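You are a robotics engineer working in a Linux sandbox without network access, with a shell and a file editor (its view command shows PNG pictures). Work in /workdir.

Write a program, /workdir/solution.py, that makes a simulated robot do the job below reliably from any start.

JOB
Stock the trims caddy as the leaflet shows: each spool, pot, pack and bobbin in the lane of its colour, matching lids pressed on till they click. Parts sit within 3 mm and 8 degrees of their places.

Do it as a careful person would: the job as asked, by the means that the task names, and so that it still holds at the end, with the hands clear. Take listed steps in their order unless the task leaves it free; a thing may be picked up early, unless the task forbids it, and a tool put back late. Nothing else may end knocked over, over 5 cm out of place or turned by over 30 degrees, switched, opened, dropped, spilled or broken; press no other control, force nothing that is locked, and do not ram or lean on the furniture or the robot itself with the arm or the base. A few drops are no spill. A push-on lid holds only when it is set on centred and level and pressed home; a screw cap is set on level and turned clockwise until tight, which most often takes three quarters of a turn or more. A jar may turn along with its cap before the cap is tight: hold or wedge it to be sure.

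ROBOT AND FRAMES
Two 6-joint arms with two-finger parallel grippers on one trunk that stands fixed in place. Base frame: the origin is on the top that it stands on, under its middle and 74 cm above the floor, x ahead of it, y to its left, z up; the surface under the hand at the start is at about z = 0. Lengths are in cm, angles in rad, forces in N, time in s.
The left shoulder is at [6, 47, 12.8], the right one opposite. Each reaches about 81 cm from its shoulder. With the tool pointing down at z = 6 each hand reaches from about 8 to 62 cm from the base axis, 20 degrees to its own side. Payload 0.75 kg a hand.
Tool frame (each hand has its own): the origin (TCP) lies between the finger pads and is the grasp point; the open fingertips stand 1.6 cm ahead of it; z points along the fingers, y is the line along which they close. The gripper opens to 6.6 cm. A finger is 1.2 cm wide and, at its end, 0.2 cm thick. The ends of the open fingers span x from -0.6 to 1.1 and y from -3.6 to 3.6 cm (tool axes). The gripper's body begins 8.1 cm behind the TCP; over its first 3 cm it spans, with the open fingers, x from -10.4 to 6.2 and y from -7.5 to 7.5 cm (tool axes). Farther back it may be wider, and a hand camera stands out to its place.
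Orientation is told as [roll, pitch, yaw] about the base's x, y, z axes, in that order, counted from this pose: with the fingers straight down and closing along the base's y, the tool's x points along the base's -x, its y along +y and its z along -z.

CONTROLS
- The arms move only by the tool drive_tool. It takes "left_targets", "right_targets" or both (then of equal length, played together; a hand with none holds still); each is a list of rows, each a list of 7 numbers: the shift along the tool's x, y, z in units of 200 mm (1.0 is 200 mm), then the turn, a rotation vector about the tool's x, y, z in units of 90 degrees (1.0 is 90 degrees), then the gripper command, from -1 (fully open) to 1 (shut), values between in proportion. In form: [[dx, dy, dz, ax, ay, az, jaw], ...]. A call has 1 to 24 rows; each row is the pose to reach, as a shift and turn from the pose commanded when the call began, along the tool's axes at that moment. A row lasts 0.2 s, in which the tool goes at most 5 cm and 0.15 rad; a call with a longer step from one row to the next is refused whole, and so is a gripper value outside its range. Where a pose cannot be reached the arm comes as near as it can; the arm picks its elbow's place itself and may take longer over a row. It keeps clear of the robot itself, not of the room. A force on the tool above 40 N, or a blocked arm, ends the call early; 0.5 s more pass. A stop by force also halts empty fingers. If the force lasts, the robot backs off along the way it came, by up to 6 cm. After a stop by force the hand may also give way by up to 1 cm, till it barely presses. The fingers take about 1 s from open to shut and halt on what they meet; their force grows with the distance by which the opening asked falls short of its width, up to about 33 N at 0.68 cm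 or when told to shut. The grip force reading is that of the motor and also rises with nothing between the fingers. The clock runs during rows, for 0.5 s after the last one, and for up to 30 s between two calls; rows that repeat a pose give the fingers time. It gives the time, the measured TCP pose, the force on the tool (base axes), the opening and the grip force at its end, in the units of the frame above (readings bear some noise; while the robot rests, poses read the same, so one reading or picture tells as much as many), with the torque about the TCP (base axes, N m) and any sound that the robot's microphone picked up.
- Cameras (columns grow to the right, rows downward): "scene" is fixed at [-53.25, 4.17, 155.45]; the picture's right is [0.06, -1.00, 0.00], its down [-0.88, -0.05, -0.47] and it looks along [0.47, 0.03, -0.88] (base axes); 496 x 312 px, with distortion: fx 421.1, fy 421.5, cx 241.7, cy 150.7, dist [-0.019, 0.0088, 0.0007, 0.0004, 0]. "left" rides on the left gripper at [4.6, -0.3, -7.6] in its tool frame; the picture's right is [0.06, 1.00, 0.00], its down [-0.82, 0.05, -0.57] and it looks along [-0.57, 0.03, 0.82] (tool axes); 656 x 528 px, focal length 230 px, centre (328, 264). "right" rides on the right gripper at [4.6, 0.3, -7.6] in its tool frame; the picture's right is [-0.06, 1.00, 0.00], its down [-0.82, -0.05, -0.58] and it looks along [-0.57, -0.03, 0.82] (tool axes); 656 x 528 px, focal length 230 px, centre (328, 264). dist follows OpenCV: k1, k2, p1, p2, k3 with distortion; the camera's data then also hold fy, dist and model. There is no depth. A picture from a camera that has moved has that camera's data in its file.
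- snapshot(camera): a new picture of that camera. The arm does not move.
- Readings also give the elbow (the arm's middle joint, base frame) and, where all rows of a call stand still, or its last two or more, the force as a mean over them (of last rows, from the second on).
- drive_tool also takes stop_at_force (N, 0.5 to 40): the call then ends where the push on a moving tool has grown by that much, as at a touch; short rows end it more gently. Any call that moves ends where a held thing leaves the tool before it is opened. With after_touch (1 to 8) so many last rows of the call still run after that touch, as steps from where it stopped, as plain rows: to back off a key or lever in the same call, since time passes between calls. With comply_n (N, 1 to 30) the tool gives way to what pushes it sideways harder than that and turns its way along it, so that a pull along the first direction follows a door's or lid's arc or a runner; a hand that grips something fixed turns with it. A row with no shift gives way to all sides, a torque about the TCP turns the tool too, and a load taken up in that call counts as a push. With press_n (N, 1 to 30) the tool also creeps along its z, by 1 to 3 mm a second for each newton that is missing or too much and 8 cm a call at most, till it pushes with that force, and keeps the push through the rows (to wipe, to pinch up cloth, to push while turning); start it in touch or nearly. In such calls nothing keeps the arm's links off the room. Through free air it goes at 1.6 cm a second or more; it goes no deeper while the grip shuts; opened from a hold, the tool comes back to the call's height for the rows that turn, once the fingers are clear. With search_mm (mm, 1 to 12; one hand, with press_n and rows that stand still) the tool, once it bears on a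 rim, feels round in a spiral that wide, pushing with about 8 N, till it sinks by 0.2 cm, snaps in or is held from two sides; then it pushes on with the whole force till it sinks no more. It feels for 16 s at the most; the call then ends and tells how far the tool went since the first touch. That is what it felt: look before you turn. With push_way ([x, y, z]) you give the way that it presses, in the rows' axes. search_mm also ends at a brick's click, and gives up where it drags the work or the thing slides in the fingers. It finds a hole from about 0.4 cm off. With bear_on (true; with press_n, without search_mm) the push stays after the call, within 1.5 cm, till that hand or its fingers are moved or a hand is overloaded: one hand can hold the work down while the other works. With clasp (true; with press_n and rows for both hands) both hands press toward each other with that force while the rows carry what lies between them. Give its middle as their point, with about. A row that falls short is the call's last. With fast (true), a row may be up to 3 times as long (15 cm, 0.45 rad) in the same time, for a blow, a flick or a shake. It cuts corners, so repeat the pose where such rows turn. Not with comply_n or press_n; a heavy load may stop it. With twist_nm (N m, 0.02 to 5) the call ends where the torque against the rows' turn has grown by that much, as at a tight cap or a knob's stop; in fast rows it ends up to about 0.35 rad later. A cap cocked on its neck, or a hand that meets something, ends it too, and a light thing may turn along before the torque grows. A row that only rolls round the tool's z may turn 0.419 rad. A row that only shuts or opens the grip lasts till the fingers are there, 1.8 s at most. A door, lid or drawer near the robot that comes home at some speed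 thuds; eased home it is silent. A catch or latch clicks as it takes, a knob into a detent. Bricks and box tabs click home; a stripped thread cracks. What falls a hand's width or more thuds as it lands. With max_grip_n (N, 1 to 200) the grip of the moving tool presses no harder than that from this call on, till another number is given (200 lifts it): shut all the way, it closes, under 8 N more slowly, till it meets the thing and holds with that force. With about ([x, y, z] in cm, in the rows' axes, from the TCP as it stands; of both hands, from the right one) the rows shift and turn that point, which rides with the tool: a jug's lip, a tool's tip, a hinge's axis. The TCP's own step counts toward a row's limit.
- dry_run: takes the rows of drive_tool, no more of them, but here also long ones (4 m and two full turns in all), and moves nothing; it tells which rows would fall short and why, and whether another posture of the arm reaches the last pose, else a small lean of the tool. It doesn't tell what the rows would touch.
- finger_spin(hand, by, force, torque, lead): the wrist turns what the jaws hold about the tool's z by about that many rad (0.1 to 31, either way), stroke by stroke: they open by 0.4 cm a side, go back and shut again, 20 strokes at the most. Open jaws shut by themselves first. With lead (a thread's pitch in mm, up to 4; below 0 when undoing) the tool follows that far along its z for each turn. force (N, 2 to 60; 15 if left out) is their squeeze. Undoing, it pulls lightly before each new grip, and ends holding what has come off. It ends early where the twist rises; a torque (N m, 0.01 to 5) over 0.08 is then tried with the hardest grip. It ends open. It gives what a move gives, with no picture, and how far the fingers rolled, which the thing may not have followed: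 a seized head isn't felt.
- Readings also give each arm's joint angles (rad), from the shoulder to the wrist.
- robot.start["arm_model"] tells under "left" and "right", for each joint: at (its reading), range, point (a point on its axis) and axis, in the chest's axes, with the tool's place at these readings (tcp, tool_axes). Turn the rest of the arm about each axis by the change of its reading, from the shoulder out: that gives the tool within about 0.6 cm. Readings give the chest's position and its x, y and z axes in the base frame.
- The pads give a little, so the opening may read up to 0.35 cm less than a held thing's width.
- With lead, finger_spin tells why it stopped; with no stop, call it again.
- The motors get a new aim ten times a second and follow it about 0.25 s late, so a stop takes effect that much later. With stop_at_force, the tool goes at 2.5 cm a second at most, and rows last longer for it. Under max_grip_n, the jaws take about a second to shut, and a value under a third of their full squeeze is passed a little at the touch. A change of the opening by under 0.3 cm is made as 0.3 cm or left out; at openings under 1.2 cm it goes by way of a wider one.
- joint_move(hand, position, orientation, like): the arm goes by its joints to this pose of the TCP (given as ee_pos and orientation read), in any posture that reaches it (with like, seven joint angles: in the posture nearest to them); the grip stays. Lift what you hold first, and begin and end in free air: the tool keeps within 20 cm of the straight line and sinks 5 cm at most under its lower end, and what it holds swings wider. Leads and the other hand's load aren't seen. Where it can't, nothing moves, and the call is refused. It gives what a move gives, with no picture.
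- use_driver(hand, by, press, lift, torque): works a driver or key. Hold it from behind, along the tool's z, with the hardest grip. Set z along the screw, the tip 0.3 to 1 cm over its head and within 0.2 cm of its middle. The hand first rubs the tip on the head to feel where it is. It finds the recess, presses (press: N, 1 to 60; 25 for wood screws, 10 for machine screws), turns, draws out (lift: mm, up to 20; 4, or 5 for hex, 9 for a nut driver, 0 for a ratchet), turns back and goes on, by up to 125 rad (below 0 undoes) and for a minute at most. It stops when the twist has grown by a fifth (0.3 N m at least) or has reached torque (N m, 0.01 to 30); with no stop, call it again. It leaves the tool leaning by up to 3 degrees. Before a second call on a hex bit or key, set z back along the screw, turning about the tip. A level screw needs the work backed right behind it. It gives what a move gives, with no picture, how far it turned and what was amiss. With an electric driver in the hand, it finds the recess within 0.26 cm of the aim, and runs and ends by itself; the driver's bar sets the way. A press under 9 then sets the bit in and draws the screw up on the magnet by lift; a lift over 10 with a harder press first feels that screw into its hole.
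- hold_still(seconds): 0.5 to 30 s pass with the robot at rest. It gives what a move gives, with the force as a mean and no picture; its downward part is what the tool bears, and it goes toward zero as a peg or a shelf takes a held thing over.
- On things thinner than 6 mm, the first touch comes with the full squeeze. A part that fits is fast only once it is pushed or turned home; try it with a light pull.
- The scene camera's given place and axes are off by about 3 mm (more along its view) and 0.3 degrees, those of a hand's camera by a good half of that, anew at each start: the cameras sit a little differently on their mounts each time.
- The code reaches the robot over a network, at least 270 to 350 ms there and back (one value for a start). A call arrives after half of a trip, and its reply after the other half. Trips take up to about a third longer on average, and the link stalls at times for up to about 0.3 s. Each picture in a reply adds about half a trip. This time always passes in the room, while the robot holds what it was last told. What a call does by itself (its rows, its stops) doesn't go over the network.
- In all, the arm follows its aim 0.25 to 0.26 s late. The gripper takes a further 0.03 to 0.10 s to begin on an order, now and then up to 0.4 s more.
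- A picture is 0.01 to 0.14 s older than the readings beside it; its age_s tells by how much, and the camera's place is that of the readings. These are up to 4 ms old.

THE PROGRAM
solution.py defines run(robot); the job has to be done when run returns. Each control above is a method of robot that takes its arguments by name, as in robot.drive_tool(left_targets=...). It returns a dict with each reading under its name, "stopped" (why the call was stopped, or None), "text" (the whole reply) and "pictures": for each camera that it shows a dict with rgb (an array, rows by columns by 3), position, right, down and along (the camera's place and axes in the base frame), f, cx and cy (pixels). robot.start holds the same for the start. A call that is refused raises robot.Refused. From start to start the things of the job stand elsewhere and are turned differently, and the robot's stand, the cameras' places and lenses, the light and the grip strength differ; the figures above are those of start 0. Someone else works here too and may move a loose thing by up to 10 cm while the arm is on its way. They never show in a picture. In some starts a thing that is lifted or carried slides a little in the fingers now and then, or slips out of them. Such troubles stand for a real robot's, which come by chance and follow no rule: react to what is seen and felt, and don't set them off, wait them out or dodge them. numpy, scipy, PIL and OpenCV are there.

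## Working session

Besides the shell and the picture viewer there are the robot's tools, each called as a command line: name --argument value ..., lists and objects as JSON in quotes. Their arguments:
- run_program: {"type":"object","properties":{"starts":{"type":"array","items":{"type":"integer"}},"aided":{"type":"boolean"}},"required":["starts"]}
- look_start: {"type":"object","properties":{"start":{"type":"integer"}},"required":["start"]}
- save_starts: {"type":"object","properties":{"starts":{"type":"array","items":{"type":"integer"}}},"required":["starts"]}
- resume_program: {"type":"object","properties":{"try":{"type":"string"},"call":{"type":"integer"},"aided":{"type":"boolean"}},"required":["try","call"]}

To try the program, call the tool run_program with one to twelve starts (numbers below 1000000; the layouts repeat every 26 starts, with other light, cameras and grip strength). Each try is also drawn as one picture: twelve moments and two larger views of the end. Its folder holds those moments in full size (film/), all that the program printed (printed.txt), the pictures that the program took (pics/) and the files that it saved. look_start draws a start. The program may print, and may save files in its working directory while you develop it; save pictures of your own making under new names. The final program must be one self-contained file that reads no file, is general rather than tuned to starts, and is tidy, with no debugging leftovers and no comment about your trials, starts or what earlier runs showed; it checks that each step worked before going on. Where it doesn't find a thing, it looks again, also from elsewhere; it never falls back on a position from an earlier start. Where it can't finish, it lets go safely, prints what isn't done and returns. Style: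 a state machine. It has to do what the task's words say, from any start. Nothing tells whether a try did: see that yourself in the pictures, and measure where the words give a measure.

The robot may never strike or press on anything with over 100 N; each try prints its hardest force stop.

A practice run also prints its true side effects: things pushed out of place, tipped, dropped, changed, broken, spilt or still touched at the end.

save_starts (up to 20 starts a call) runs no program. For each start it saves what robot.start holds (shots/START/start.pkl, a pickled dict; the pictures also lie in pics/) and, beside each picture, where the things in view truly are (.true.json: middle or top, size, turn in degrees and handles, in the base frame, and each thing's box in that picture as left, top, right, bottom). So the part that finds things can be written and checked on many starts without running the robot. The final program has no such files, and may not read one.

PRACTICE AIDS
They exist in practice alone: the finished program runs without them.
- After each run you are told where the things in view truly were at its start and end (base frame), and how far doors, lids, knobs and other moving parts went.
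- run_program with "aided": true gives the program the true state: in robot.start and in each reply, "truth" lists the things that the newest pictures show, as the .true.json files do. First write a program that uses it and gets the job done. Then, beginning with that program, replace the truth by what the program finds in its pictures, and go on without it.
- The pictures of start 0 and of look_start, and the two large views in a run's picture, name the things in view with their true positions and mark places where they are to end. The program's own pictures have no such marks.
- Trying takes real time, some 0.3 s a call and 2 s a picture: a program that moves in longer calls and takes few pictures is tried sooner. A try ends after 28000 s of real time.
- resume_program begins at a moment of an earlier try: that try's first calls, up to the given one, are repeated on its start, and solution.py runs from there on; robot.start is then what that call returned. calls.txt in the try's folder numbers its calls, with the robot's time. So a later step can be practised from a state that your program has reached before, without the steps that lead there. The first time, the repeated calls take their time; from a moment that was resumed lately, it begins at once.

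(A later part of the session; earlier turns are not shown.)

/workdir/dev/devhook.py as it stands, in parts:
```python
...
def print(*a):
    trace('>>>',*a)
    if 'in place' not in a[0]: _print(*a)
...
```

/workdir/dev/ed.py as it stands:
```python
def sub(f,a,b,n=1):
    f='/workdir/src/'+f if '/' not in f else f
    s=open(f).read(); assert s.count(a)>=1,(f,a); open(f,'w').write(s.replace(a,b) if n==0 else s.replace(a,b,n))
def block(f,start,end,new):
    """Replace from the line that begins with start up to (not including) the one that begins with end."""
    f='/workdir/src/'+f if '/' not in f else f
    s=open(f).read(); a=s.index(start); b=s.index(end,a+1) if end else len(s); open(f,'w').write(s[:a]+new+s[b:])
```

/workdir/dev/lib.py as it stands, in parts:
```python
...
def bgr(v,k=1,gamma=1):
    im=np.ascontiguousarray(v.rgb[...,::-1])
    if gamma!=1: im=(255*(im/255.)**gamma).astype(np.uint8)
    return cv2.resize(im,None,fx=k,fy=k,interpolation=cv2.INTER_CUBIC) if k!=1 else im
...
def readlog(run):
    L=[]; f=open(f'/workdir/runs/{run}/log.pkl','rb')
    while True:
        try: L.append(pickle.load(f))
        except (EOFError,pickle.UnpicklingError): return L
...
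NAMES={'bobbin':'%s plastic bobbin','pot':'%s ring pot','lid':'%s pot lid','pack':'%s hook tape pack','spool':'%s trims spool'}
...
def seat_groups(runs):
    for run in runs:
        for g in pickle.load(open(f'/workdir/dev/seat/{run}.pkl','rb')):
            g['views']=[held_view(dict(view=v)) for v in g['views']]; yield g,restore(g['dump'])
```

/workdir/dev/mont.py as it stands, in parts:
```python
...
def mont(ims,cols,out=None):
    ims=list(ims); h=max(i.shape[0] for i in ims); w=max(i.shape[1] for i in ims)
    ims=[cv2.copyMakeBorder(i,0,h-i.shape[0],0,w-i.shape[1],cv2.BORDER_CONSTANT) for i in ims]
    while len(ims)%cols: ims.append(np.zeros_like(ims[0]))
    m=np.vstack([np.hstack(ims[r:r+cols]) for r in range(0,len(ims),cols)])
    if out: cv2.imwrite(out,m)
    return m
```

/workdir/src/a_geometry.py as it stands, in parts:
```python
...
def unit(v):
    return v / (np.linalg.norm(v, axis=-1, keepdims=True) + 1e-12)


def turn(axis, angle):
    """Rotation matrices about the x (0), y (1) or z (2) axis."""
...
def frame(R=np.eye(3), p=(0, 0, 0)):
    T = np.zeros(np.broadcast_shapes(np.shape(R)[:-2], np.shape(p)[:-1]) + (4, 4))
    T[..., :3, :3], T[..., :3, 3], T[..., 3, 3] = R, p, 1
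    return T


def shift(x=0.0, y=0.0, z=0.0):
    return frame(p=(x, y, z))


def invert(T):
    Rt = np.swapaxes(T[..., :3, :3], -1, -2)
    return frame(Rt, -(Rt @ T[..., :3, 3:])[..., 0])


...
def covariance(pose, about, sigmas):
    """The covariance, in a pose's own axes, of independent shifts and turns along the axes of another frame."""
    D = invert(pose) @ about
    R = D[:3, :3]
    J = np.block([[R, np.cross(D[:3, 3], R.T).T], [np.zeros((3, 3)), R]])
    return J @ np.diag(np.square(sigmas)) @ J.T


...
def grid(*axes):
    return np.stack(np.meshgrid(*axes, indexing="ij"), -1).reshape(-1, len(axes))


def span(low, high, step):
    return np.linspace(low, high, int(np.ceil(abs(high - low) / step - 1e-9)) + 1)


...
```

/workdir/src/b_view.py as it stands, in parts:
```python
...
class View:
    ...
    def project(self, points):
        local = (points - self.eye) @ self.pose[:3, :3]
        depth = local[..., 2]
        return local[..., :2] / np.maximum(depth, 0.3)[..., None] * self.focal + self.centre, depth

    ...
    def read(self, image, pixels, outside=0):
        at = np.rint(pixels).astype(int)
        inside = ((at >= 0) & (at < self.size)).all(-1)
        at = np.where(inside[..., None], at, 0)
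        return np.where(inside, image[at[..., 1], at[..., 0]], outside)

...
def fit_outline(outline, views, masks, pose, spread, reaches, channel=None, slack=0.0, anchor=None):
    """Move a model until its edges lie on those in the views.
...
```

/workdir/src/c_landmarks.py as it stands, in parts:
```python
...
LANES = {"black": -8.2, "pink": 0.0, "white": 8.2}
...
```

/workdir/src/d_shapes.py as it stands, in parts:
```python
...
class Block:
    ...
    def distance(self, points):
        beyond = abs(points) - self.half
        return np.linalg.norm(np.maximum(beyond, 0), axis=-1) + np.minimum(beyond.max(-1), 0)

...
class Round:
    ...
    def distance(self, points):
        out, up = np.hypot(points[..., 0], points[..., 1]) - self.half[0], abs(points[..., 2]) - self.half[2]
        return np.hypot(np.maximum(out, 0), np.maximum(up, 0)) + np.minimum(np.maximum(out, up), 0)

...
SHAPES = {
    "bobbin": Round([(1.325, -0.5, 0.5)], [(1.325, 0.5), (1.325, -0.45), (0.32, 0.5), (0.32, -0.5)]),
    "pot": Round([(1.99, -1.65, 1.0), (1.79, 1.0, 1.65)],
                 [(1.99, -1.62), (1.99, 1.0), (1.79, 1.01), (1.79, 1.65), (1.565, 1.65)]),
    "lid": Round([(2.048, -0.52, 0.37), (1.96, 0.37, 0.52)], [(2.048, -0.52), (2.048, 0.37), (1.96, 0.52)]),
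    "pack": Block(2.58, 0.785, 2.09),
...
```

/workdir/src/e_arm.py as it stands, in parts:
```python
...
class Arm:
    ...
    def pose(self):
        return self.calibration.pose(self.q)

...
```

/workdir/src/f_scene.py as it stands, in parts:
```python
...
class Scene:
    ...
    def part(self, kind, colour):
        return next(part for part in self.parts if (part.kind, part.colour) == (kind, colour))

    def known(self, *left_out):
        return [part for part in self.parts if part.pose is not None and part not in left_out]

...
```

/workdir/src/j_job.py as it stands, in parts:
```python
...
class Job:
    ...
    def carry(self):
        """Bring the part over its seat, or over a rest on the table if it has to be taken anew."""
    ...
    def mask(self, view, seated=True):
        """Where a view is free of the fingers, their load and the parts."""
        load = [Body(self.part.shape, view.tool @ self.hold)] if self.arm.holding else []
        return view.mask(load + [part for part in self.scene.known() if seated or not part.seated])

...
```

```bash
cd /workdir; cat dev/mont.py; cat > dev/t_cases.py <<'E'
exec(open('/workdir/dev/lib.py').read())
# every multi-view group with a part that is astray near the caddy or upside down
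def cases(runs):
    for g,sc in seat_groups(runs):
        if len(g['views'])<4: continue
        L=[e for e in readlog_cached(g['run']) if e['kind']=='snapshot' and e['n']<=g['n']]; T={}
        for e in L:
            for t in e['r'].get('truth') or []: T[t['name']]=dict(t,n=e['n'])
        c=T['trims caddy']; W=sc.caddy.pose@invert(frame(turn(2,np.radians(c['yaw'])),c['centre'][:2]+[1.8]))
        g['T']={p.name:(carry(W,np.array([T[NAMES[p.kind]%p.colour]['centre']]))[0],T[NAMES[p.kind]%p.colour]) for p in sc.parts if NAMES[p.kind]%p.colour in T}
        yield g,sc
import functools
@functools.cache
def readlog_cached(run): return [e if e['kind']!='snapshot' else dict(e,r={'truth':e['r'].get('truth')}) for e in readlog(run)]
def crop(v,X,k=3,size=100,gamma=.8):
    c=np.clip(v.project(X)[0],size//2,v.size-size//2).astype(int); return bgr(v,k,gamma)[(c[1]-size//2)*k:(c[1]+size//2)*k,(c[0]-size//2)*k:(c[0]+size//2)*k]
if __name__=='__main__':
    for g,sc in cases(sys.argv[1:]):
        p=sc.parts[g['dump']['part']]; X,t=g['T'][p.name]
        print(g['run'],g['n'],g['state'],p.name,X.round(1),t['tilt'],t.get('yaw'),'in caddy',carry(invert(sc.caddy.pose@p.seat),X[None])[0].round(1))
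E
python dev/t_cases.py 021_start28 021_start39 021_start57 | cut -c5-
```

```text
import cv2,sys,numpy as np
def mont(ims,cols,out=None):
    ims=list(ims); h=max(i.shape[0] for i in ims); w=max(i.shape[1] for i in ims)
    ims=[cv2.copyMakeBorder(i,0,h-i.shape[0],0,w-i.shape[1],cv2.BORDER_CONSTANT) for i in ims]
    while len(ims)%cols: ims.append(np.zeros_like(ims[0]))
    m=np.vstack([np.hstack(ims[r:r+cols]) for r in range(0,len(ims),cols)])
    if out: cv2.imwrite(out,m)
    return m
start28 92 seek black bobbin [16.3 15.1  1.2] 90 11.0 in caddy [-6.7  0.3 -1.1]
start28 118 seek pink bobbin [18.5  0.3  2.3] 0 170.0 in caddy [-0.1 -0.   0. ]
start28 189 seek white bobbin [ 15.1 -10.5   0.5] 0 -174.0 in caddy [ 1.8 -5.3 -1.8]
start28 240 seek black pot [26.1 10.2  4.2] 30 -29.0 in caddy [-0.2 -0.1  0.8]
start28 268 seek pink pot [27.7  1.9  4.1] 106 174.0 in caddy [0.  0.  0.6]
start28 293 seek white pot [29.2 -6.1  4.2] 33 29.0 in caddy [-0.   0.1  0.8]
start28 319 seek black pack [20.8  9.4  4.6] 19 -80.0 in caddy [-0.3 -0.1  0.7]
start28 329 seek white pot [29.2 -6.2  4.2] 33 29.0 in caddy [-0.   0.1  0.8]
start28 356 seek black lid [ 7.5 24.6  0.5] 0 37.0 in caddy [-17.5 -15.9  -4.4]
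start28 438 seek pink pack [20.6  0.5  4. ] 88 114.0 in caddy [ 0.2 -1.8  0.1]
start28 464 seek white pack [23.9 -6.9  4.5] 17 101.0 in caddy [-0.2  0.   0.6]
start28 474 seek pink pack [20.7  0.4  4. ] 88 114.0 in caddy [ 0.2 -1.8  0.1]
start28 525 seek black spool [29.3 17.3  1.7] 90 91.0 in caddy [-6.5 -2.4 -3. ]
start28 596 seek pink lid [33.9  0.4  2.3] 180 -79.0 in caddy [ 2.6  5.9 -2.6]
start28 605 seek pink lid [34.   0.5  2.3] 180 -79.0 in caddy [ 2.6  5.9 -2.6]
start28 737 seek pink spool [42.8  6.6  1.7] 90 -84.0 in caddy [-1.9  9.1 -3. ]
start28 812 press pink lid [27.5  2.1  5.6] 180 -81.0 in caddy [-0.2 -0.1  0.7]
start28 834 seek pink spool [41.4  6.8  1.7] 90 -83.0 in caddy [-2.4  7.6 -3. ]
start28 906 seek white spool [34.2 -8.6  3.5] 90 -21.0 in caddy [ 3.3 -2.1 -1.2]
start39 94 seek black bobbin [32.  10.3  3. ] 140 -158.0 in caddy [-2.   1.6  0.7]
start39 121 seek pink bobbin [27.2 17.   1.2] 90 124.0 in caddy [-8.1 -6.4 -1.1]
start39 185 seek white bobbin [14.9  5.9  3.1] 90 131.0 in caddy [-0.9 -0.3  0.8]
start39 216 seek black pot [32.7  2.3  3.5] 0 -8.0 in caddy [-0.   0.1  0. ]
start39 226 seek white bobbin [14.8  5.9  3.1] 90 131.0 in caddy [-0.9 -0.3  0.8]
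start39 251 seek pink pot [25.1 -0.4  4.3] 47 115.0 in caddy [-0.1 -0.   0.8]
start39 262 seek white bobbin [14.9  6.   3.1] 90 131.0 in caddy [-0.9 -0.3  0.8]
start39 289 seek white pot [17.3 -3.2  3.5] 0 39.0 in caddy [-0.  -0.1  0. ]
start39 374 seek black lid [32.9  2.6  5.4] 14 91.0 in caddy [-0.3 -0.1  0.5]
start39 399 seek white lid [12.3 -9.1  0.5] 180 -60.0 in caddy [ 6.7  3.7 -4.4]
start39 426 seek black pack [29.7  6.8  4. ] 90 54.0 in caddy [1.2 0.3 0.1]
start39 449 seek white lid [12.3 -9.1  0.5] 180 -60.0 in caddy [ 6.7  3.7 -4.4]
start39 472 press white lid [12.3 -9.1  0.5] 180 -60.0 in caddy [ 6.7  3.7 -4.4]
start39 480 seek white lid [12.3 -9.1  0.5] 180 -60.0 in caddy [ 6.7  3.7 -4.4]
start39 505 seek pink pack [22.   4.9  5.3] 0 21.0 in caddy [ 0.9 -0.7  1.4]
start39 517 seek white lid [12.3 -9.1  0.5] 180 -60.0 in caddy [ 6.7  3.7 -4.4]
start39 527 seek white lid [12.3 -9.   0.5] 180 -60.0 in caddy [ 6.7  3.7 -4.4]
start39 562 release white lid [17.1 -3.6  5.6] 180 -9.0 in caddy [0.3 0.2 0.7]
start39 585 press white lid [17.1 -3.4  5.6] 180 -9.0 in caddy [0.3 0.  0.7]
start39 617 press white lid [17.2 -3.4  5.6] 180 -9.0 in caddy [ 0.1 -0.   0.7]
start39 666 seek white pack [16.3  6.1  4.7] 22 -160.0 in caddy [-2.4 -3.7  0.8]
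start39 717 seek black spool [35.1 -4.   4.7] 0 4.0 in caddy [-0.   0.1  0. ]
start39 741 seek pink spool [25.3 -9.7  4.7] 0 -120.0 in caddy [3.  2.1 0. ]
start39 751 seek black pack [29.7  6.8  4. ] 90 54.0 in caddy [1.2 0.3 0.1]
start39 804 seek white spool [ 21.2 -15.5   1.7] 90 -82.0 in caddy [ 0.6  6.  -3. ]
start57 96 seek black bobbin [24.8  7.6  2.3] 0 -19.0 in caddy [-0.  0.  0.]
start57 121 seek pink bobbin [19.2  0.1  1.2] 90 18.0 in caddy [-0.7 -5.6 -1.1]
start57 201 seek white bobbin [ 23.  -12.4   2.3] 0 -61.0 in caddy [ 3.7 -1.6  0. ]
start57 261 seek black pot [34.   7.8  3.5] 0 144.0 in caddy [-0.   0.1  0. ]
start57 288 seek pink pot [34.  -0.5  3.5] 0 173.0 in caddy [0.1 0.1 0. ]
start57 313 seek white pot [34.  -8.7  3.5] 0 -147.0 in caddy [0.  0.1 0. ]
start57 340 seek black lid [39.   2.9  2.3] 180 75.0 in caddy [ 4.9  5.1 -2.6]
start57 539 release black lid [34.2  7.9  5.6] 180 119.0 in caddy [-0.1  0.3  0.7]
start57 562 seek pink lid [32.   3.7  2.3] 180 167.0 in caddy [-4.1 -1.9 -2.6]
start57 587 seek white lid [ 39.2 -11.8   2.3] 180 -114.0 in caddy [ 3.1  5.3 -2.6]
start57 596 seek pink lid [32.1  3.7  2.3] 180 167.0 in caddy [-4.1 -1.9 -2.6]
start57 634 release pink lid [33.7  0.   5.6] 180 -156.0 in caddy [-0.5 -0.2  0.7]
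start57 642 seek pink lid [33.7  0.   5.6] 180 -156.0 in caddy [-0.5 -0.2  0.7]
start57 678 release white lid [33.9 -8.7  5.6] 180 -157.0 in caddy [0.  0.  0.7]
start57 782 seek black pack [32.2 17.5  1.4] 101 158.0 in caddy [-9.7  3.6 -2.5]
start57 853 seek pink pack [29.8 -0.5  4.4] 68 -99.0 in caddy [0.1 1.4 0.5]
start57 910 seek white pack [27.  -8.6  4. ] 101 89.0 in caddy [ 0.  -1.5  0.1]
start57 937 seek black spool [42.5 16.2  1.7] 90 86.0 in caddy [-8.5  1.8 -3. ]
start57 1004 seek pink spool [39.9 -5.5  3.5] 90 19.0 in caddy [ 5.  -0.7 -1.2]
start57 1031 seek white spool [ 46.5 -20.7   2.5] 90 17.0 in caddy [12.1  5.8 -2.2]
start57 1041 seek white pack [27.1 -8.6  4. ] 100 89.0 in caddy [ 0.  -1.5  0.1]
start57 1052 seek white pack [27.  -8.5  4. ] 100 89.0 in caddy [ 0.  -1.5  0.1]
start57 1061 seek white pack [27.2 -8.6  4. ] 100 89.0 in caddy [ 0.  -1.5  0.1]
start57 1086 press pink lid [34.7 -0.   5.6] 180 -156.0 in caddy [-0.4  0.8  0.7]
start57 1094 seek pink lid [34.7 -0.   5.6] 180 -156.0 in caddy [-0.4  0.8  0.7]
start57 1108 seek white pack [27.  -8.7  4. ] 100 89.0 in caddy [ 0.  -1.5  0.1]
start57 1118 seek white pack [27.1 -8.6  4. ] 100 89.0 in caddy [ 0.  -1.5  0.1]
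start57 1132 seek white pack [27.7 -8.8  4. ] 100 89.0 in caddy [-0.  -1.5  0.1]
start57 1140 seek white pack [27.7 -8.8  4. ] 100 89.0 in caddy [-0.  -1.5  0.1]
start57 1154 seek white pack [27.1 -8.7  4. ] 100 89.0 in caddy [ 0.  -1.5  0.1]
```

```bash
cd /workdir; cat > dev/t_show.py <<'E'
exec(open('/workdir/dev/t_cases.py').read().split("if __name__")[0])
want={}
for a in sys.argv[1:]:
    r,n=a.split(':')[:2]; want[(r,int(n))]=a.split(':')[2:] 
ims=[]
for g,sc in cases(sorted({r for r,_ in want})):
    if (g['run'],g['n']) in want:
        nm=want[(g['run'],g['n'])]; p=sc.parts[g['dump']['part']]; X=g['T'][nm[0].replace('_',' ') if nm else p.name][0]
        ims+=[crop(v,X,3,100) for v in g['views'][-4:]]
mont(ims,4,'v/a.png')
E
python dev/t_show.py 021_start28:596 021_start39:399 021_start57:340 021_start57:587
```

```text
(no output)
```

View /workdir/v/a.png

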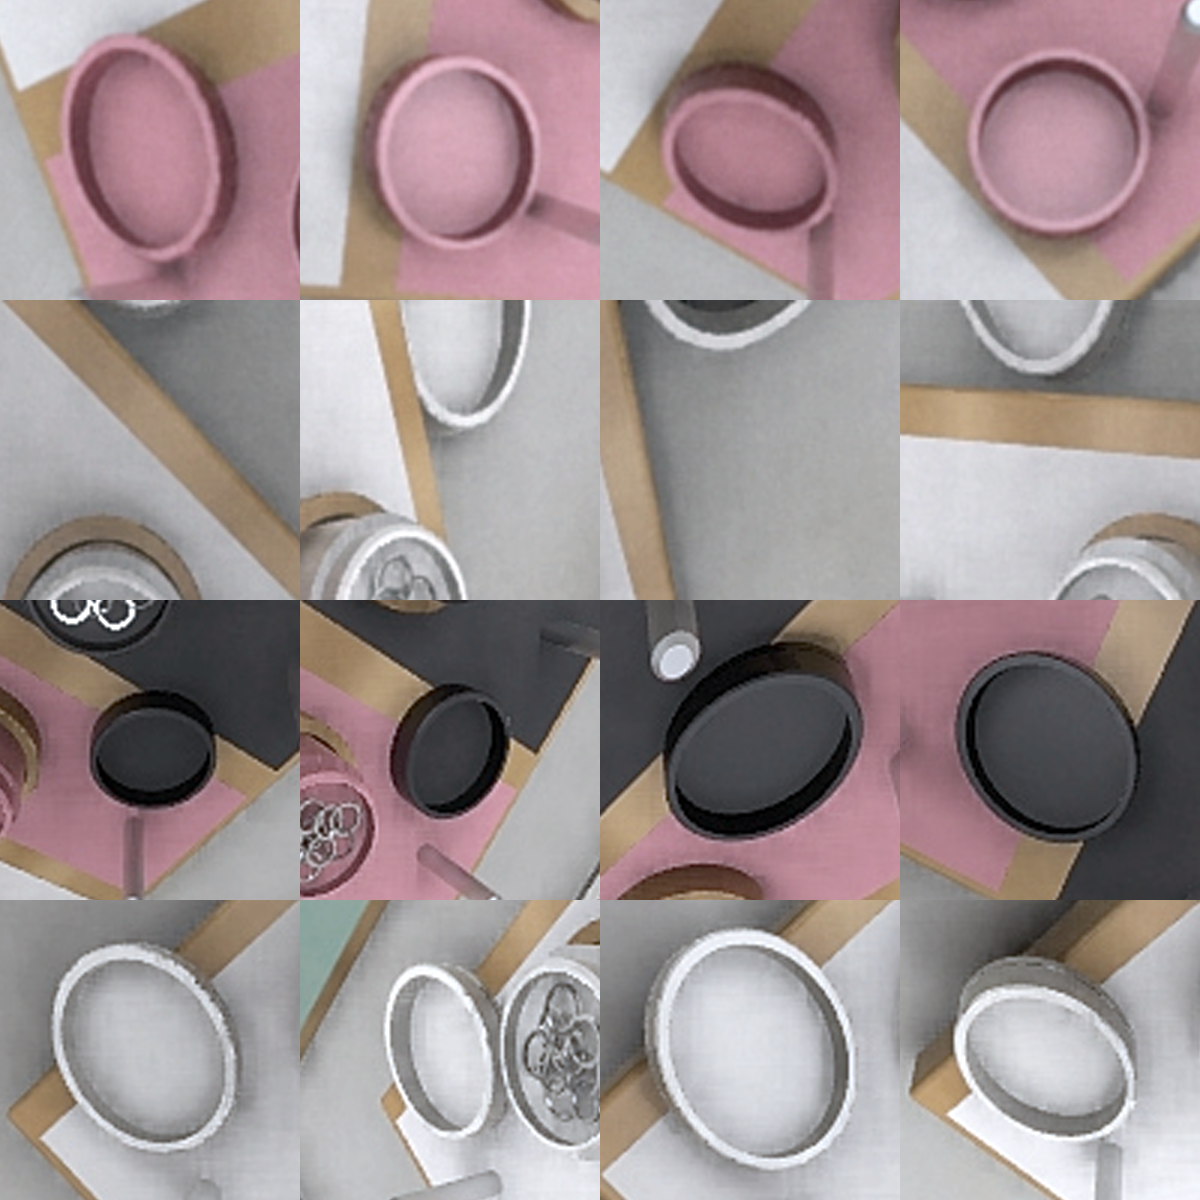

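```bash
cd /workdir; sed -i "s/' SEATED'\*seated/' SEATED'*int(seated)/" dev/t_astray.py; time PLAN=1 python dev/t_astray.py 021_start28 021_start39 021_start57 all
```

```text
281 189 white bobbin tilt 0 -> 0 err [ 0.  -0.   0.1] sup 0.81 plan 2
281 240 black pot tilt 30 MISS
281 268 pink pot tilt 106 MISS
281 293 white pot tilt 33 -> 106 err [-5.3 18.2  0.3] sup 0.65 plan 1 BAD
281 319 black pack tilt 19 -> 18 err [ 0.1 -0.1 -0. ] sup 0.67 plan 0
281 356 black lid tilt 0 -> 0 err [-0.1 -0.  -0. ] sup 0.77 plan 0
281 438 pink pack tilt 88 -> 88 err [ 0.1 -0.1 -0.1] sup 0.80 plan 3
281 464 white pack tilt 17 -> 16 err [-0.  -0.1  0. ] sup 0.70 plan 0
281 474 pink pack tilt 88 MISS
281 525 black spool tilt 90 -> 89 err [-0.2 -0.6  0.2] sup 0.53 plan 0 BAD
281 596 pink lid tilt 180 -> 4 err [ 0.2  0.2 -0.4] sup 0.54 plan None BAD
281 605 pink lid tilt 180 MISS
281 737 pink spool tilt 90 -> 89 err [-0.  -0.1 -0. ] sup 0.59 plan 5
281 834 pink spool tilt 90 -> 89 err [ 0.  -0.   0.1] sup 0.68 plan 5
281 906 white spool tilt 90 -> 89 err [0.  0.1 0.1] sup 0.57 plan 2
391 94 black bobbin tilt 140 MISS
391 121 pink bobbin tilt 90 -> 89 err [-0.1  0.   0. ] sup 0.66 plan 17
391 185 white bobbin tilt 90 MISS
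391 226 white bobbin tilt 90 MISS
391 251 pink pot tilt 47 MISS
391 374 black lid tilt 14 MISS
391 399 white lid tilt 180 MISS
391 426 black pack tilt 90 MISS
391 449 white lid tilt 180 SEATED -> 0 err [-0.1  0.   0. ] sup 0.65 plan 0 BAD
391 480 white lid tilt 180 MISS
391 505 pink pack tilt 0 -> 2 err [-0.1  0.1 -0.2] sup 0.50 plan 0
391 517 white lid tilt 180 MISS
391 527 white lid tilt 180 -> 0 err [ 0.1 -0.1 -0.1] sup 0.67 plan 0 BAD
391 666 white pack tilt 22 -> 21 err [-0.1 -0.1 -0.1] sup 0.74 plan 0
391 751 black pack tilt 90 -> 90 err [-0.1 -0.  -0.1] sup 0.65 plan 2
391 804 white spool tilt 90 -> 89 err [ 0.  -0.   0.1] sup 0.68 plan 5
571 121 pink bobbin tilt 90 -> 89 err [ 0.  0. -0.] sup 0.65 plan 0
571 201 white bobbin tilt 0 -> 0 err [0.  0.1 0.2] sup 0.84 plan 2
571 340 black lid tilt 180 -> 0 err [ 0.  -0.1  0. ] sup 0.73 plan 0 BAD
571 587 white lid tilt 180 -> 0 err [0.1 0.  0.1] sup 0.60 plan 0 BAD
571 596 pink lid tilt 180 -> 0 err [-0.2 -0.1  0. ] sup 0.65 plan 1 BAD
571 642 pink lid tilt 180 MISS
571 782 black pack tilt 101 -> 100 err [-0.1 -0.1 -0.1] sup 0.85 plan 2
571 853 pink pack tilt 68 -> 68 err [ 0.  -0.1 -0.1] sup 0.82 plan 5
571 910 white pack tilt 101 MISS
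571 937 black spool tilt 90 -> 89 err [-0.1  0.   0. ] sup 0.85 plan 2
571 1031 white spool tilt 90 -> 89 err [ 0.  -0.  -0.1] sup 0.74 plan 2
571 1041 white pack tilt 100 -> 76 err [-5.8  0.3 -2.2] sup 0.72 plan 4 BAD
571 1094 pink lid tilt 180 MISS
571 1108 white pack tilt 100 -> 85 err [-6.5  1.6 -3.6] sup 0.68 plan 1 BAD
571 1132 white pack tilt 100 -> 97 err [12.6 15.  -1.3] sup 0.64 plan 1 BAD
571 1154 white pack tilt 100 -> 92 err [-6.5  4.6 -4.3] sup 0.70 plan None BAD
19 of 47
real	1m30.370s
user	2m46.105s
sys	0m1.158s
```

```bash
cd /workdir; python dev/t_show.py 021_start28:240 021_start28:268 021_start39:251 021_start28:438 021_start57:910; grep -c . runs/021_start28/printed.txt; ls runs/021_start28 | head
```

```text
30
calls.txt
film
film.png
log.pkl
pics
printed.txt
solution.py
trace.txt
```

View /workdir/v/a.png

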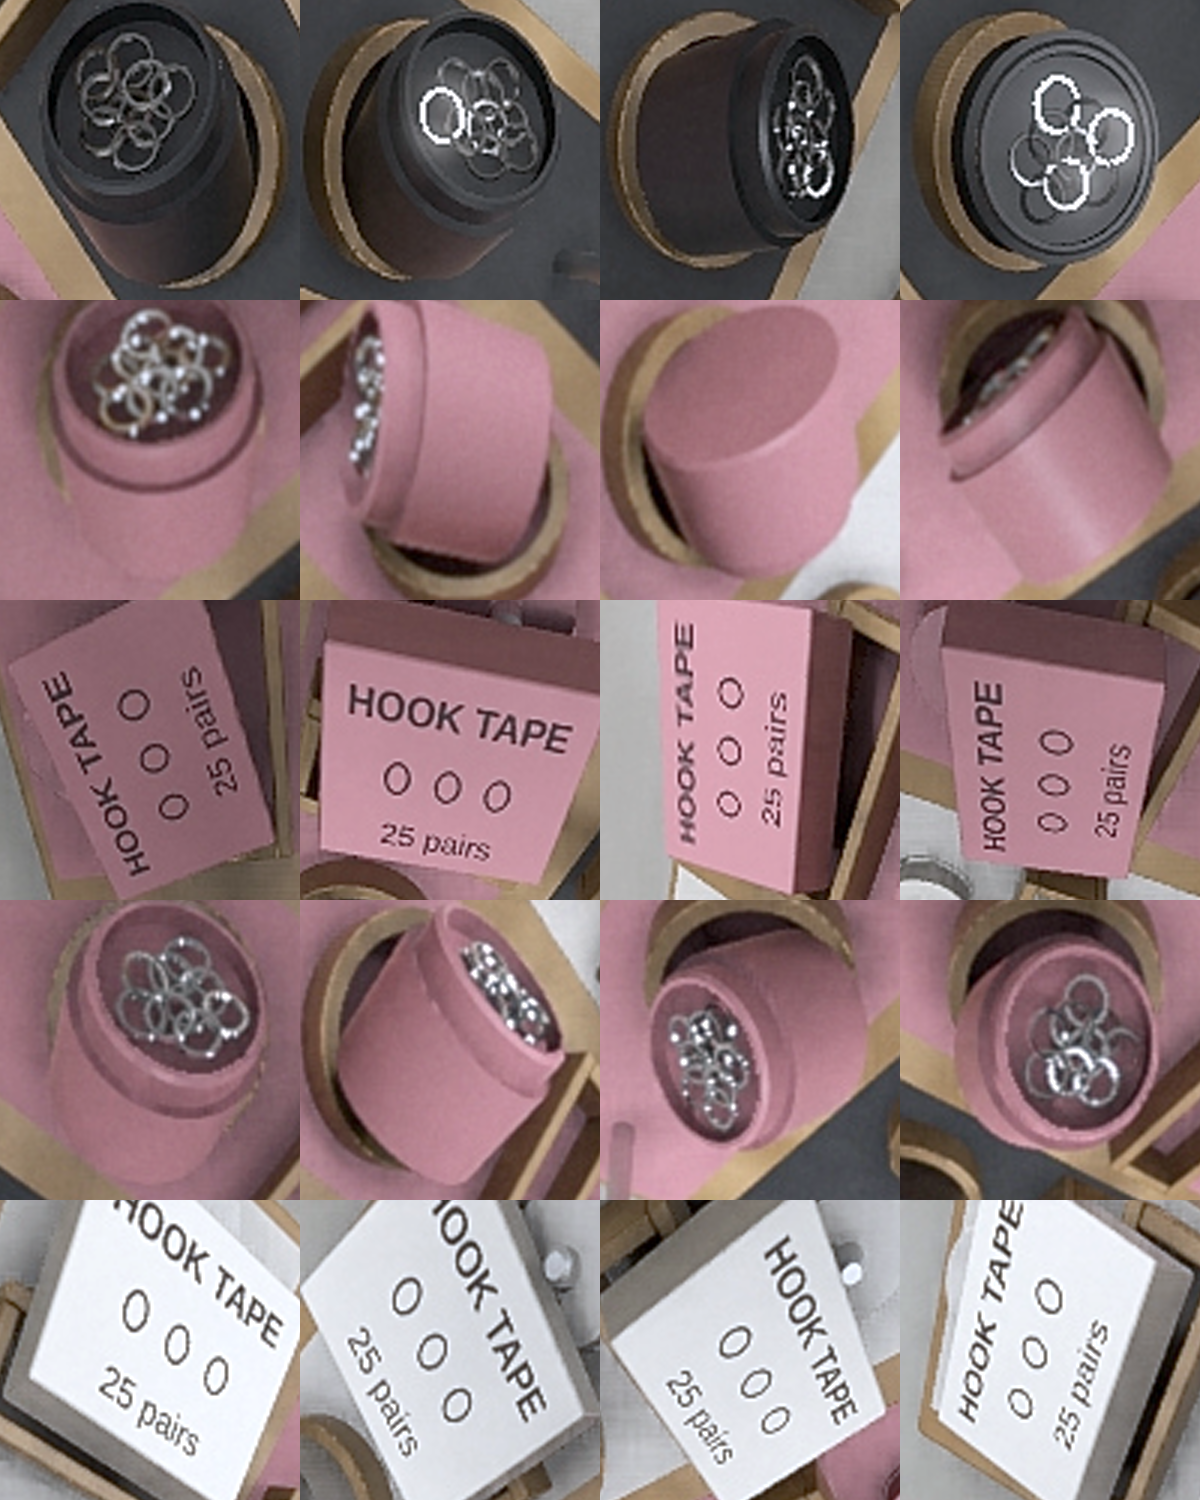

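```bash
cd /workdir; ls dev/seat | tr '\n' ' '; cat > dev/t_plain.py <<'E'
exec(open('/workdir/dev/t_cases.py').read().split("if __name__")[0])
def rough(view,mask,pose,R=1.7):
    sh=SHAPES['lid']; f=fit_outline(sh.outline,[view],[mask],pose,covariance(pose,frame(p=pose[:3,3]),(.12,.12,.05,.01,.01,.01)),(3,2,2)); pose=f.pose
    eye=carry(invert(pose),view.eye[None])[0]
    pts=grid(span(-R,R,.1),span(-R,R,.1),[np.sign(eye[2])*.52]); pts=pts[np.hypot(pts[:,0],pts[:,1])<=R]
    px=view.project(carry(pose,pts))[0]; ok=view.read(mask,px)>0
    if ok.mean()<.6 or abs(unit(eye)[2])<.4: return None
    lv=np.log(cv2.remap(cv2.GaussianBlur(view.rgb.mean(2,dtype=np.float32),(0,0),.7),px[ok][None].astype(np.float32),None,cv2.INTER_LINEAR)[0]+15)
    x,y=pts[ok,:2].T; A=np.c_[x*0+1,x,y,x*x,x*y,y*y]; r=lv-A@np.linalg.lstsq(A,lv,rcond=None)[0]
    return r.std(),np.linalg.norm(eye),np.degrees(np.arccos(abs(unit(eye)[2])))
import collections; D=collections.defaultdict(list)
runs=[os.path.basename(f)[:-4] for f in sorted(glob.glob('dev/seat/*.pkl')) if os.path.basename(f)[:3]>='019']
for g,sc in cases(runs):
    for p in sc.parts:
        if p.kind!='lid' or p.name not in g['T']: continue
        X,t=g['T'][p.name]; items=[]
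        if t['tilt']<3 or t['tilt']>177: items.append(('up' if t['tilt']<3 else 'down',frame(np.eye(3),X),p))
        pot=sc.part('pot',p.colour)
        if pot.seated and np.linalg.norm(X-pot.pose[:3,3])>4.5: items.append(('open',sc.caddy.pose@p.seat,pot))
        for what,P,own in items:
            for v in g['views']:
                away=distance(v.pose,P)
                if away>34: continue
                m=v.mask([o for o in sc.known(p,own) if distance(o.pose,v.pose)<away]); r=rough(v,m,P)
                if r: D[what,p.colour].append(r+(g['run'],g['n']))
for k in sorted(D):
    a=np.array([x[:3] for x in D[k]]); print(k,len(a),np.percentile(a[:,0],[0,2,10,50,90,98,100]).round(3).tolist(),'| oblique>25',np.percentile(a[a[:,2]>25,0],[0,2,10,50,90,98,100]).round(3).tolist())
pickle.dump(dict(D),open('/tmp/plain.pkl','wb'))
E
time python dev/t_plain.py
```

```text
014_start13.pkl 014_start13.scene 014_start2.pkl 014_start2.scene 017_start26.pkl 017_start26.scene 017_start27.pkl 017_start27.scene 017_start29.pkl 017_start29.scene 017_start33.pkl 017_start33.scene 017_start35.pkl 017_start35.scene 017_start37.pkl 017_start37.scene 017_start41.pkl 017_start41.scene 017_start43.pkl 017_start43.scene 021_start28.pkl 021_start39.pkl 021_start57.pkl ('down', 'black') 32 [0.043, 0.051, 0.14, 0.182, 0.235, 0.252, 0.264] | oblique>25 [0.14, 0.146, 0.155, 0.184, 0.236, 0.253, 0.264]
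('down', 'pink') 75 [0.027, 0.032, 0.055, 0.093, 0.154, 0.178, 0.195] | oblique>25 [0.069, 0.07, 0.082, 0.109, 0.163, 0.185, 0.195]
('down', 'white') 86 [0.037, 0.037, 0.042, 0.07, 0.114, 0.138, 0.15] | oblique>25 [0.053, 0.056, 0.058, 0.084, 0.12, 0.14, 0.15]
('open', 'black') 26 [0.226, 0.238, 0.276, 0.432, 0.507, 0.544, 0.569] | oblique>25 [0.226, 0.25, 0.278, 0.434, 0.508, 0.545, 0.569]
('open', 'pink') 29 [0.136, 0.14, 0.167, 0.218, 0.269, 0.282, 0.283] | oblique>25 [0.177, 0.182, 0.193, 0.225, 0.277, 0.282, 0.283]
('open', 'white') 43 [0.122, 0.141, 0.162, 0.178, 0.221, 0.246, 0.261] | oblique>25 [0.122, 0.136, 0.152, 0.175, 0.219, 0.25, 0.261]
('up', 'black') 75 [0.008, 0.009, 0.01, 0.014, 0.019, 0.029, 0.031] | oblique>25 [0.008, 0.009, 0.01, 0.013, 0.018, 0.026, 0.031]
('up', 'pink') 4 [0.006, 0.006, 0.006, 0.008, 0.011, 0.011, 0.011] | oblique>25 [0.006, 0.006, 0.006, 0.008, 0.011, 0.011, 0.011]
('up', 'white') 34 [0.0, 0.002, 0.003, 0.005, 0.005, 0.008, 0.009] | oblique>25 [0.003, 0.003, 0.003, 0.005, 0.005, 0.008, 0.009]
real	0m13.725s
user	0m13.280s
sys	0m0.409s
```

```bash
cd /workdir; (python dev/mk_seat.py 019_start21 019_start23 019_start27 019_start29 019_start33 019_start46 020_start31 020_start34 >/dev/null &  python dev/mk_seat.py 020_start36 020_start38 020_start40 020_start42 020_start44 020_start45 020_start48 020_start51 > /dev/null; wait); sed -i "s/if len(g\['views'\])<4: continue/if len(g['views'])<int(os.environ.get('MINV',4)): continue/" dev/t_cases.py; time MINV=1 python dev/t_plain.py; python - <<'E'
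import pickle
D=pickle.load(open('/tmp/plain.pkl','rb'))
for k in D:
    if k[0]=='up': print(k,[(round(x[0],3),round(x[1]),round(x[2]),x[3][-2:],x[4]) for x in sorted(D[k])[-5:]])
E
df -h /workdir | tail -1
```

```text
('down', 'black') 46 [0.043, 0.055, 0.114, 0.181, 0.247, 0.259, 0.264] | oblique>25 [0.14, 0.147, 0.158, 0.191, 0.254, 0.26, 0.264]
('down', 'pink') 97 [0.027, 0.035, 0.052, 0.095, 0.149, 0.171, 0.195] | oblique>25 [0.069, 0.074, 0.083, 0.106, 0.158, 0.18, 0.195]
('down', 'white') 103 [0.033, 0.037, 0.042, 0.069, 0.119, 0.136, 0.15] | oblique>25 [0.053, 0.056, 0.059, 0.089, 0.124, 0.14, 0.15]
('open', 'black') 42 [0.226, 0.246, 0.281, 0.426, 0.51, 0.587, 0.669] | oblique>25 [0.226, 0.265, 0.288, 0.428, 0.511, 0.589, 0.669]
('open', 'pink') 81 [0.115, 0.135, 0.154, 0.201, 0.264, 0.284, 0.307] | oblique>25 [0.115, 0.139, 0.162, 0.205, 0.268, 0.284, 0.307]
('open', 'white') 89 [0.082, 0.09, 0.112, 0.173, 0.22, 0.244, 0.261] | oblique>25 [0.082, 0.087, 0.107, 0.163, 0.219, 0.245, 0.261]
('up', 'black') 313 [0.005, 0.006, 0.007, 0.012, 0.02, 0.026, 0.031] | oblique>25 [0.005, 0.006, 0.007, 0.012, 0.019, 0.025, 0.031]
('up', 'pink') 233 [0.002, 0.003, 0.003, 0.006, 0.009, 0.012, 0.017] | oblique>25 [0.002, 0.002, 0.003, 0.005, 0.009, 0.011, 0.011]
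('up', 'white') 233 [0.0, 0.001, 0.002, 0.005, 0.008, 0.009, 0.011] | oblique>25 [0.001, 0.001, 0.002, 0.005, 0.007, 0.008, 0.011]
('up', 'black') [(np.float64(0.026), 14, 25, '23', 290), (np.float64(0.028), 14, 9, '28', 737), (np.float64(0.03), 32, 65, '28', 464), (np.float64(0.031), 32, 65, '39', 804), (np.float64(0.031), 15, 7, '42', 249)]
('up', 'pink') [(np.float64(0.012), 14, 19, '31', 294), (np.float64(0.012), 19, 7, '48', 511), (np.float64(0.012), 13, 6, '42', 363), (np.float64(0.016), 13, 9, '48', 370), (np.float64(0.017), 16, 24, '34', 569)]
('up', 'white') [(np.float64(0.009), 13, 6, '42', 390), (np.float64(0.01), 16, 14, '27', 513), (np.float64(0.01), 15, 17, '34', 360), (np.float64(0.011), 16, 33, '27', 513), (np.float64(0.011), 15, 10, '29', 571)]
/dev/vda        252G  6.7G   75G   9% /
real	0m42.542s
user	0m40.797s
sys	0m1.275s
```

```bash
cd /workdir; cat > /tmp/e1.py <<'E'
exec(open('/workdir/dev/ed.py').read())
block('g_finding.py','    middle = scene.caddy.pose[:3, 3] + carry','    turns = Rotation.random','''    middle, random = scene.caddy.pose[:3, 3], np.random.default_rng(0)
    clues = sorted(clues, key=lambda clue: np.linalg.norm(clue.view.eye - middle))[:4]
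    places = carry(scene.caddy.pose, grid(span(-13, 13, 0.4), span(-11, 11, 0.4), span(0.5, 4.1, 0.4)))
    pixels = [clue.view.project(places)[0] for clue in clues]
    seen = sum(clue.view.read(clue.mask, at) for clue, at in zip(clues, pixels))
    votes = sum(clue.view.read(clue.maps.max(0), at) / 100 for clue, at in zip(clues, pixels))
    places = places[(seen >= 2) & (votes > -0.4)]
''')
sub('/workdir/dev/t_rum.py',"e=carry(invert(sc.caddy.pose@shift(LANES[p.colour])),X[None])[0]; there=abs(e[0])<5 and abs(e[1])<11","e=carry(invert(sc.caddy.pose),X[None])[0]; there=abs(e[0])<13 and abs(e[1])<11")
E
python /tmp/e1.py; time python dev/t_rum.py 021_start28 021_start39 021_start57 2>&1 | tail -50
```

```text
28 189 white bobbin tilt 0 away 5s v4: OK - | false sup 0.57 score 0.48 n 197 area 0.24
28 240 black pot tilt 30  5s v4: OK sup 0.62 score 0.42 n 820 area 0.02 | false -
28 268 pink pot tilt 106  4s v4: OK - | false sup 0.33 score 0.23 n 342 area 0.04
28 293 white pot tilt 33  5s v4: OK sup 0.58 score 0.43 n 765 area 0.15 | false sup 0.57 score 0.36 n 309 area 0.11
28 319 black pack tilt 19  5s v4: OK sup 0.68 score 0.40 n 634 area 0.25 | false sup 0.54 score 0.25 n 649 area 0.18
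28 356 black lid tilt 0 away 4s v4: OK - | false sup 0.57 score 0.18 n 135 area -0.00
28 438 pink pack tilt 88  5s v4: OK sup 0.81 score 0.29 n 485 area 0.18 | false -
28 464 white pack tilt 17  5s v4: OK sup 0.70 score 0.37 n 592 area 0.26 | false sup 0.45 score 0.28 n 591 area 0.22
28 474 pink pack tilt 88  5s v4: OK sup 0.76 score 0.34 n 564 area 0.15 | false -
28 525 black spool tilt 90 away 5s v4: OK - | false sup 0.44 score 0.36 n 291 area 0.54
28 596 pink lid tilt 180  4s v4: OK sup 0.63 score 0.58 n 612 area 0.17 | false -
28 605 pink lid tilt 180  5s v4: OK sup 0.55 score 0.57 n 578 area 0.19 | false -
28 737 pink spool tilt 90 away 4s v4: OK - | false sup 0.26 score 0.21 n 363 area 0.39
28 834 pink spool tilt 90 away 4s v4: OK - | false sup 0.25 score 0.15 n 459 area -0.11
28 906 white spool tilt 90  4s v4: OK sup 0.52 score 0.34 n 393 area 0.24 | false -
39 94 black bobbin tilt 140  4s v4: OK sup 0.71 score 0.30 n 283 area 0.09 | false -
39 121 pink bobbin tilt 90 away 4s v4: OK - | false sup 0.34 score 0.22 n 273 area -0.09
39 185 white bobbin tilt 90  5s v4: OK - | false sup 0.47 score 0.22 n 142 area 0.02
39 226 white bobbin tilt 90  5s v4: OK - | false sup 0.51 score 0.31 n 192 area -0.22
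39 251 pink pot tilt 47  4s v4: OK sup 0.61 score 0.42 n 812 area 0.14 | false -
39 374 black lid tilt 14  4s v4: OK - | false sup 0.46 score 0.26 n 349 area -0.24
39 399 white lid tilt 180 away 5s v4: OK - | false sup 0.59 score 0.25 n 81 area -0.00
39 426 black pack tilt 90  5s v4: OK sup 0.67 score 0.31 n 524 area 0.16 | false -
39 449 white lid tilt 180 away 5s v4: OK - | false sup 0.50 score 0.21 n 230 area 0.04
39 480 white lid tilt 180 away 5s v4: OK - | false sup 0.49 score 0.30 n 270 area -0.03
39 505 pink pack tilt 0  4s v4: OK sup 0.71 score 0.37 n 584 area 0.38 | false -
39 517 white lid tilt 180 away 5s v4: OK - | false sup 0.53 score 0.25 n 140 area -0.00
39 527 white lid tilt 180 away 5s v4: OK - | false sup 0.49 score 0.27 n 243 area 0.03
39 666 white pack tilt 22  5s v4: OK sup 0.79 score 0.30 n 408 area 0.27 | false sup 0.56 score 0.29 n 387 area 0.23
39 751 black pack tilt 90  5s v4: OK sup 0.64 score 0.30 n 504 area 0.12 | false -
39 804 white spool tilt 90 away 5s v4: OK - | false sup 0.40 score 0.26 n 226 area -0.00
57 121 pink bobbin tilt 90 away 5s v4: OK - | false sup 0.37 score 0.23 n 270 area -0.22
57 201 white bobbin tilt 0  5s v4: OK sup 0.84 score 0.42 n 372 area 0.54 | false sup 0.33 score 0.36 n 374 area 0.56
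57 340 black lid tilt 180  5s v4: OK sup 0.77 score 0.72 n 634 area 0.65 | false -
57 587 white lid tilt 180  5s v4: OK sup 0.78 score 0.55 n 574 area 0.26 | false sup 0.49 score 0.50 n 534 area 0.24
57 596 pink lid tilt 180  5s v4: OK sup 0.80 score 0.67 n 512 area 0.56 | false sup 0.51 score 0.67 n 491 area 0.55
57 642 pink lid tilt 180  4s v4: OK - | false sup 0.47 score 0.23 n 255 area -0.15
57 782 black pack tilt 101 away 5s v4: OK - | false sup 0.52 score 0.22 n 490 area -0.24
57 853 pink pack tilt 68  4s v4: OK sup 0.82 score 0.38 n 509 area 0.20 | false sup 0.42 score 0.32 n 468 area 0.21
57 910 white pack tilt 101  5s v4: OK sup 0.86 score 0.41 n 603 area 0.17 | false -
57 937 black spool tilt 90 away 4s v4: OK - | false sup 0.33 score 0.18 n 185 area 0.06
57 1031 white spool tilt 90 away 4s v4: OK - | false sup 0.35 score 0.23 n 233 area -0.17
57 1041 white pack tilt 100  5s v4: OK - | false sup 0.35 score 0.22 n 347 area -0.03
57 1094 pink lid tilt 180  4s v4: OK - | false sup 0.55 score 0.39 n 266 area 0.06
57 1108 white pack tilt 100  5s v4: OK - | false sup 0.25 score 287.14 n 202 area 0.01
57 1132 white pack tilt 100  5s v4: OK - | false sup 0.41 score 0.26 n 478 area -0.04
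57 1154 white pack tilt 100  5s v4: OK - | false sup 0.47 score 0.23 n 462 area -0.05
real	1m56.989s
user	3m38.511s
sys	0m2.019s
```

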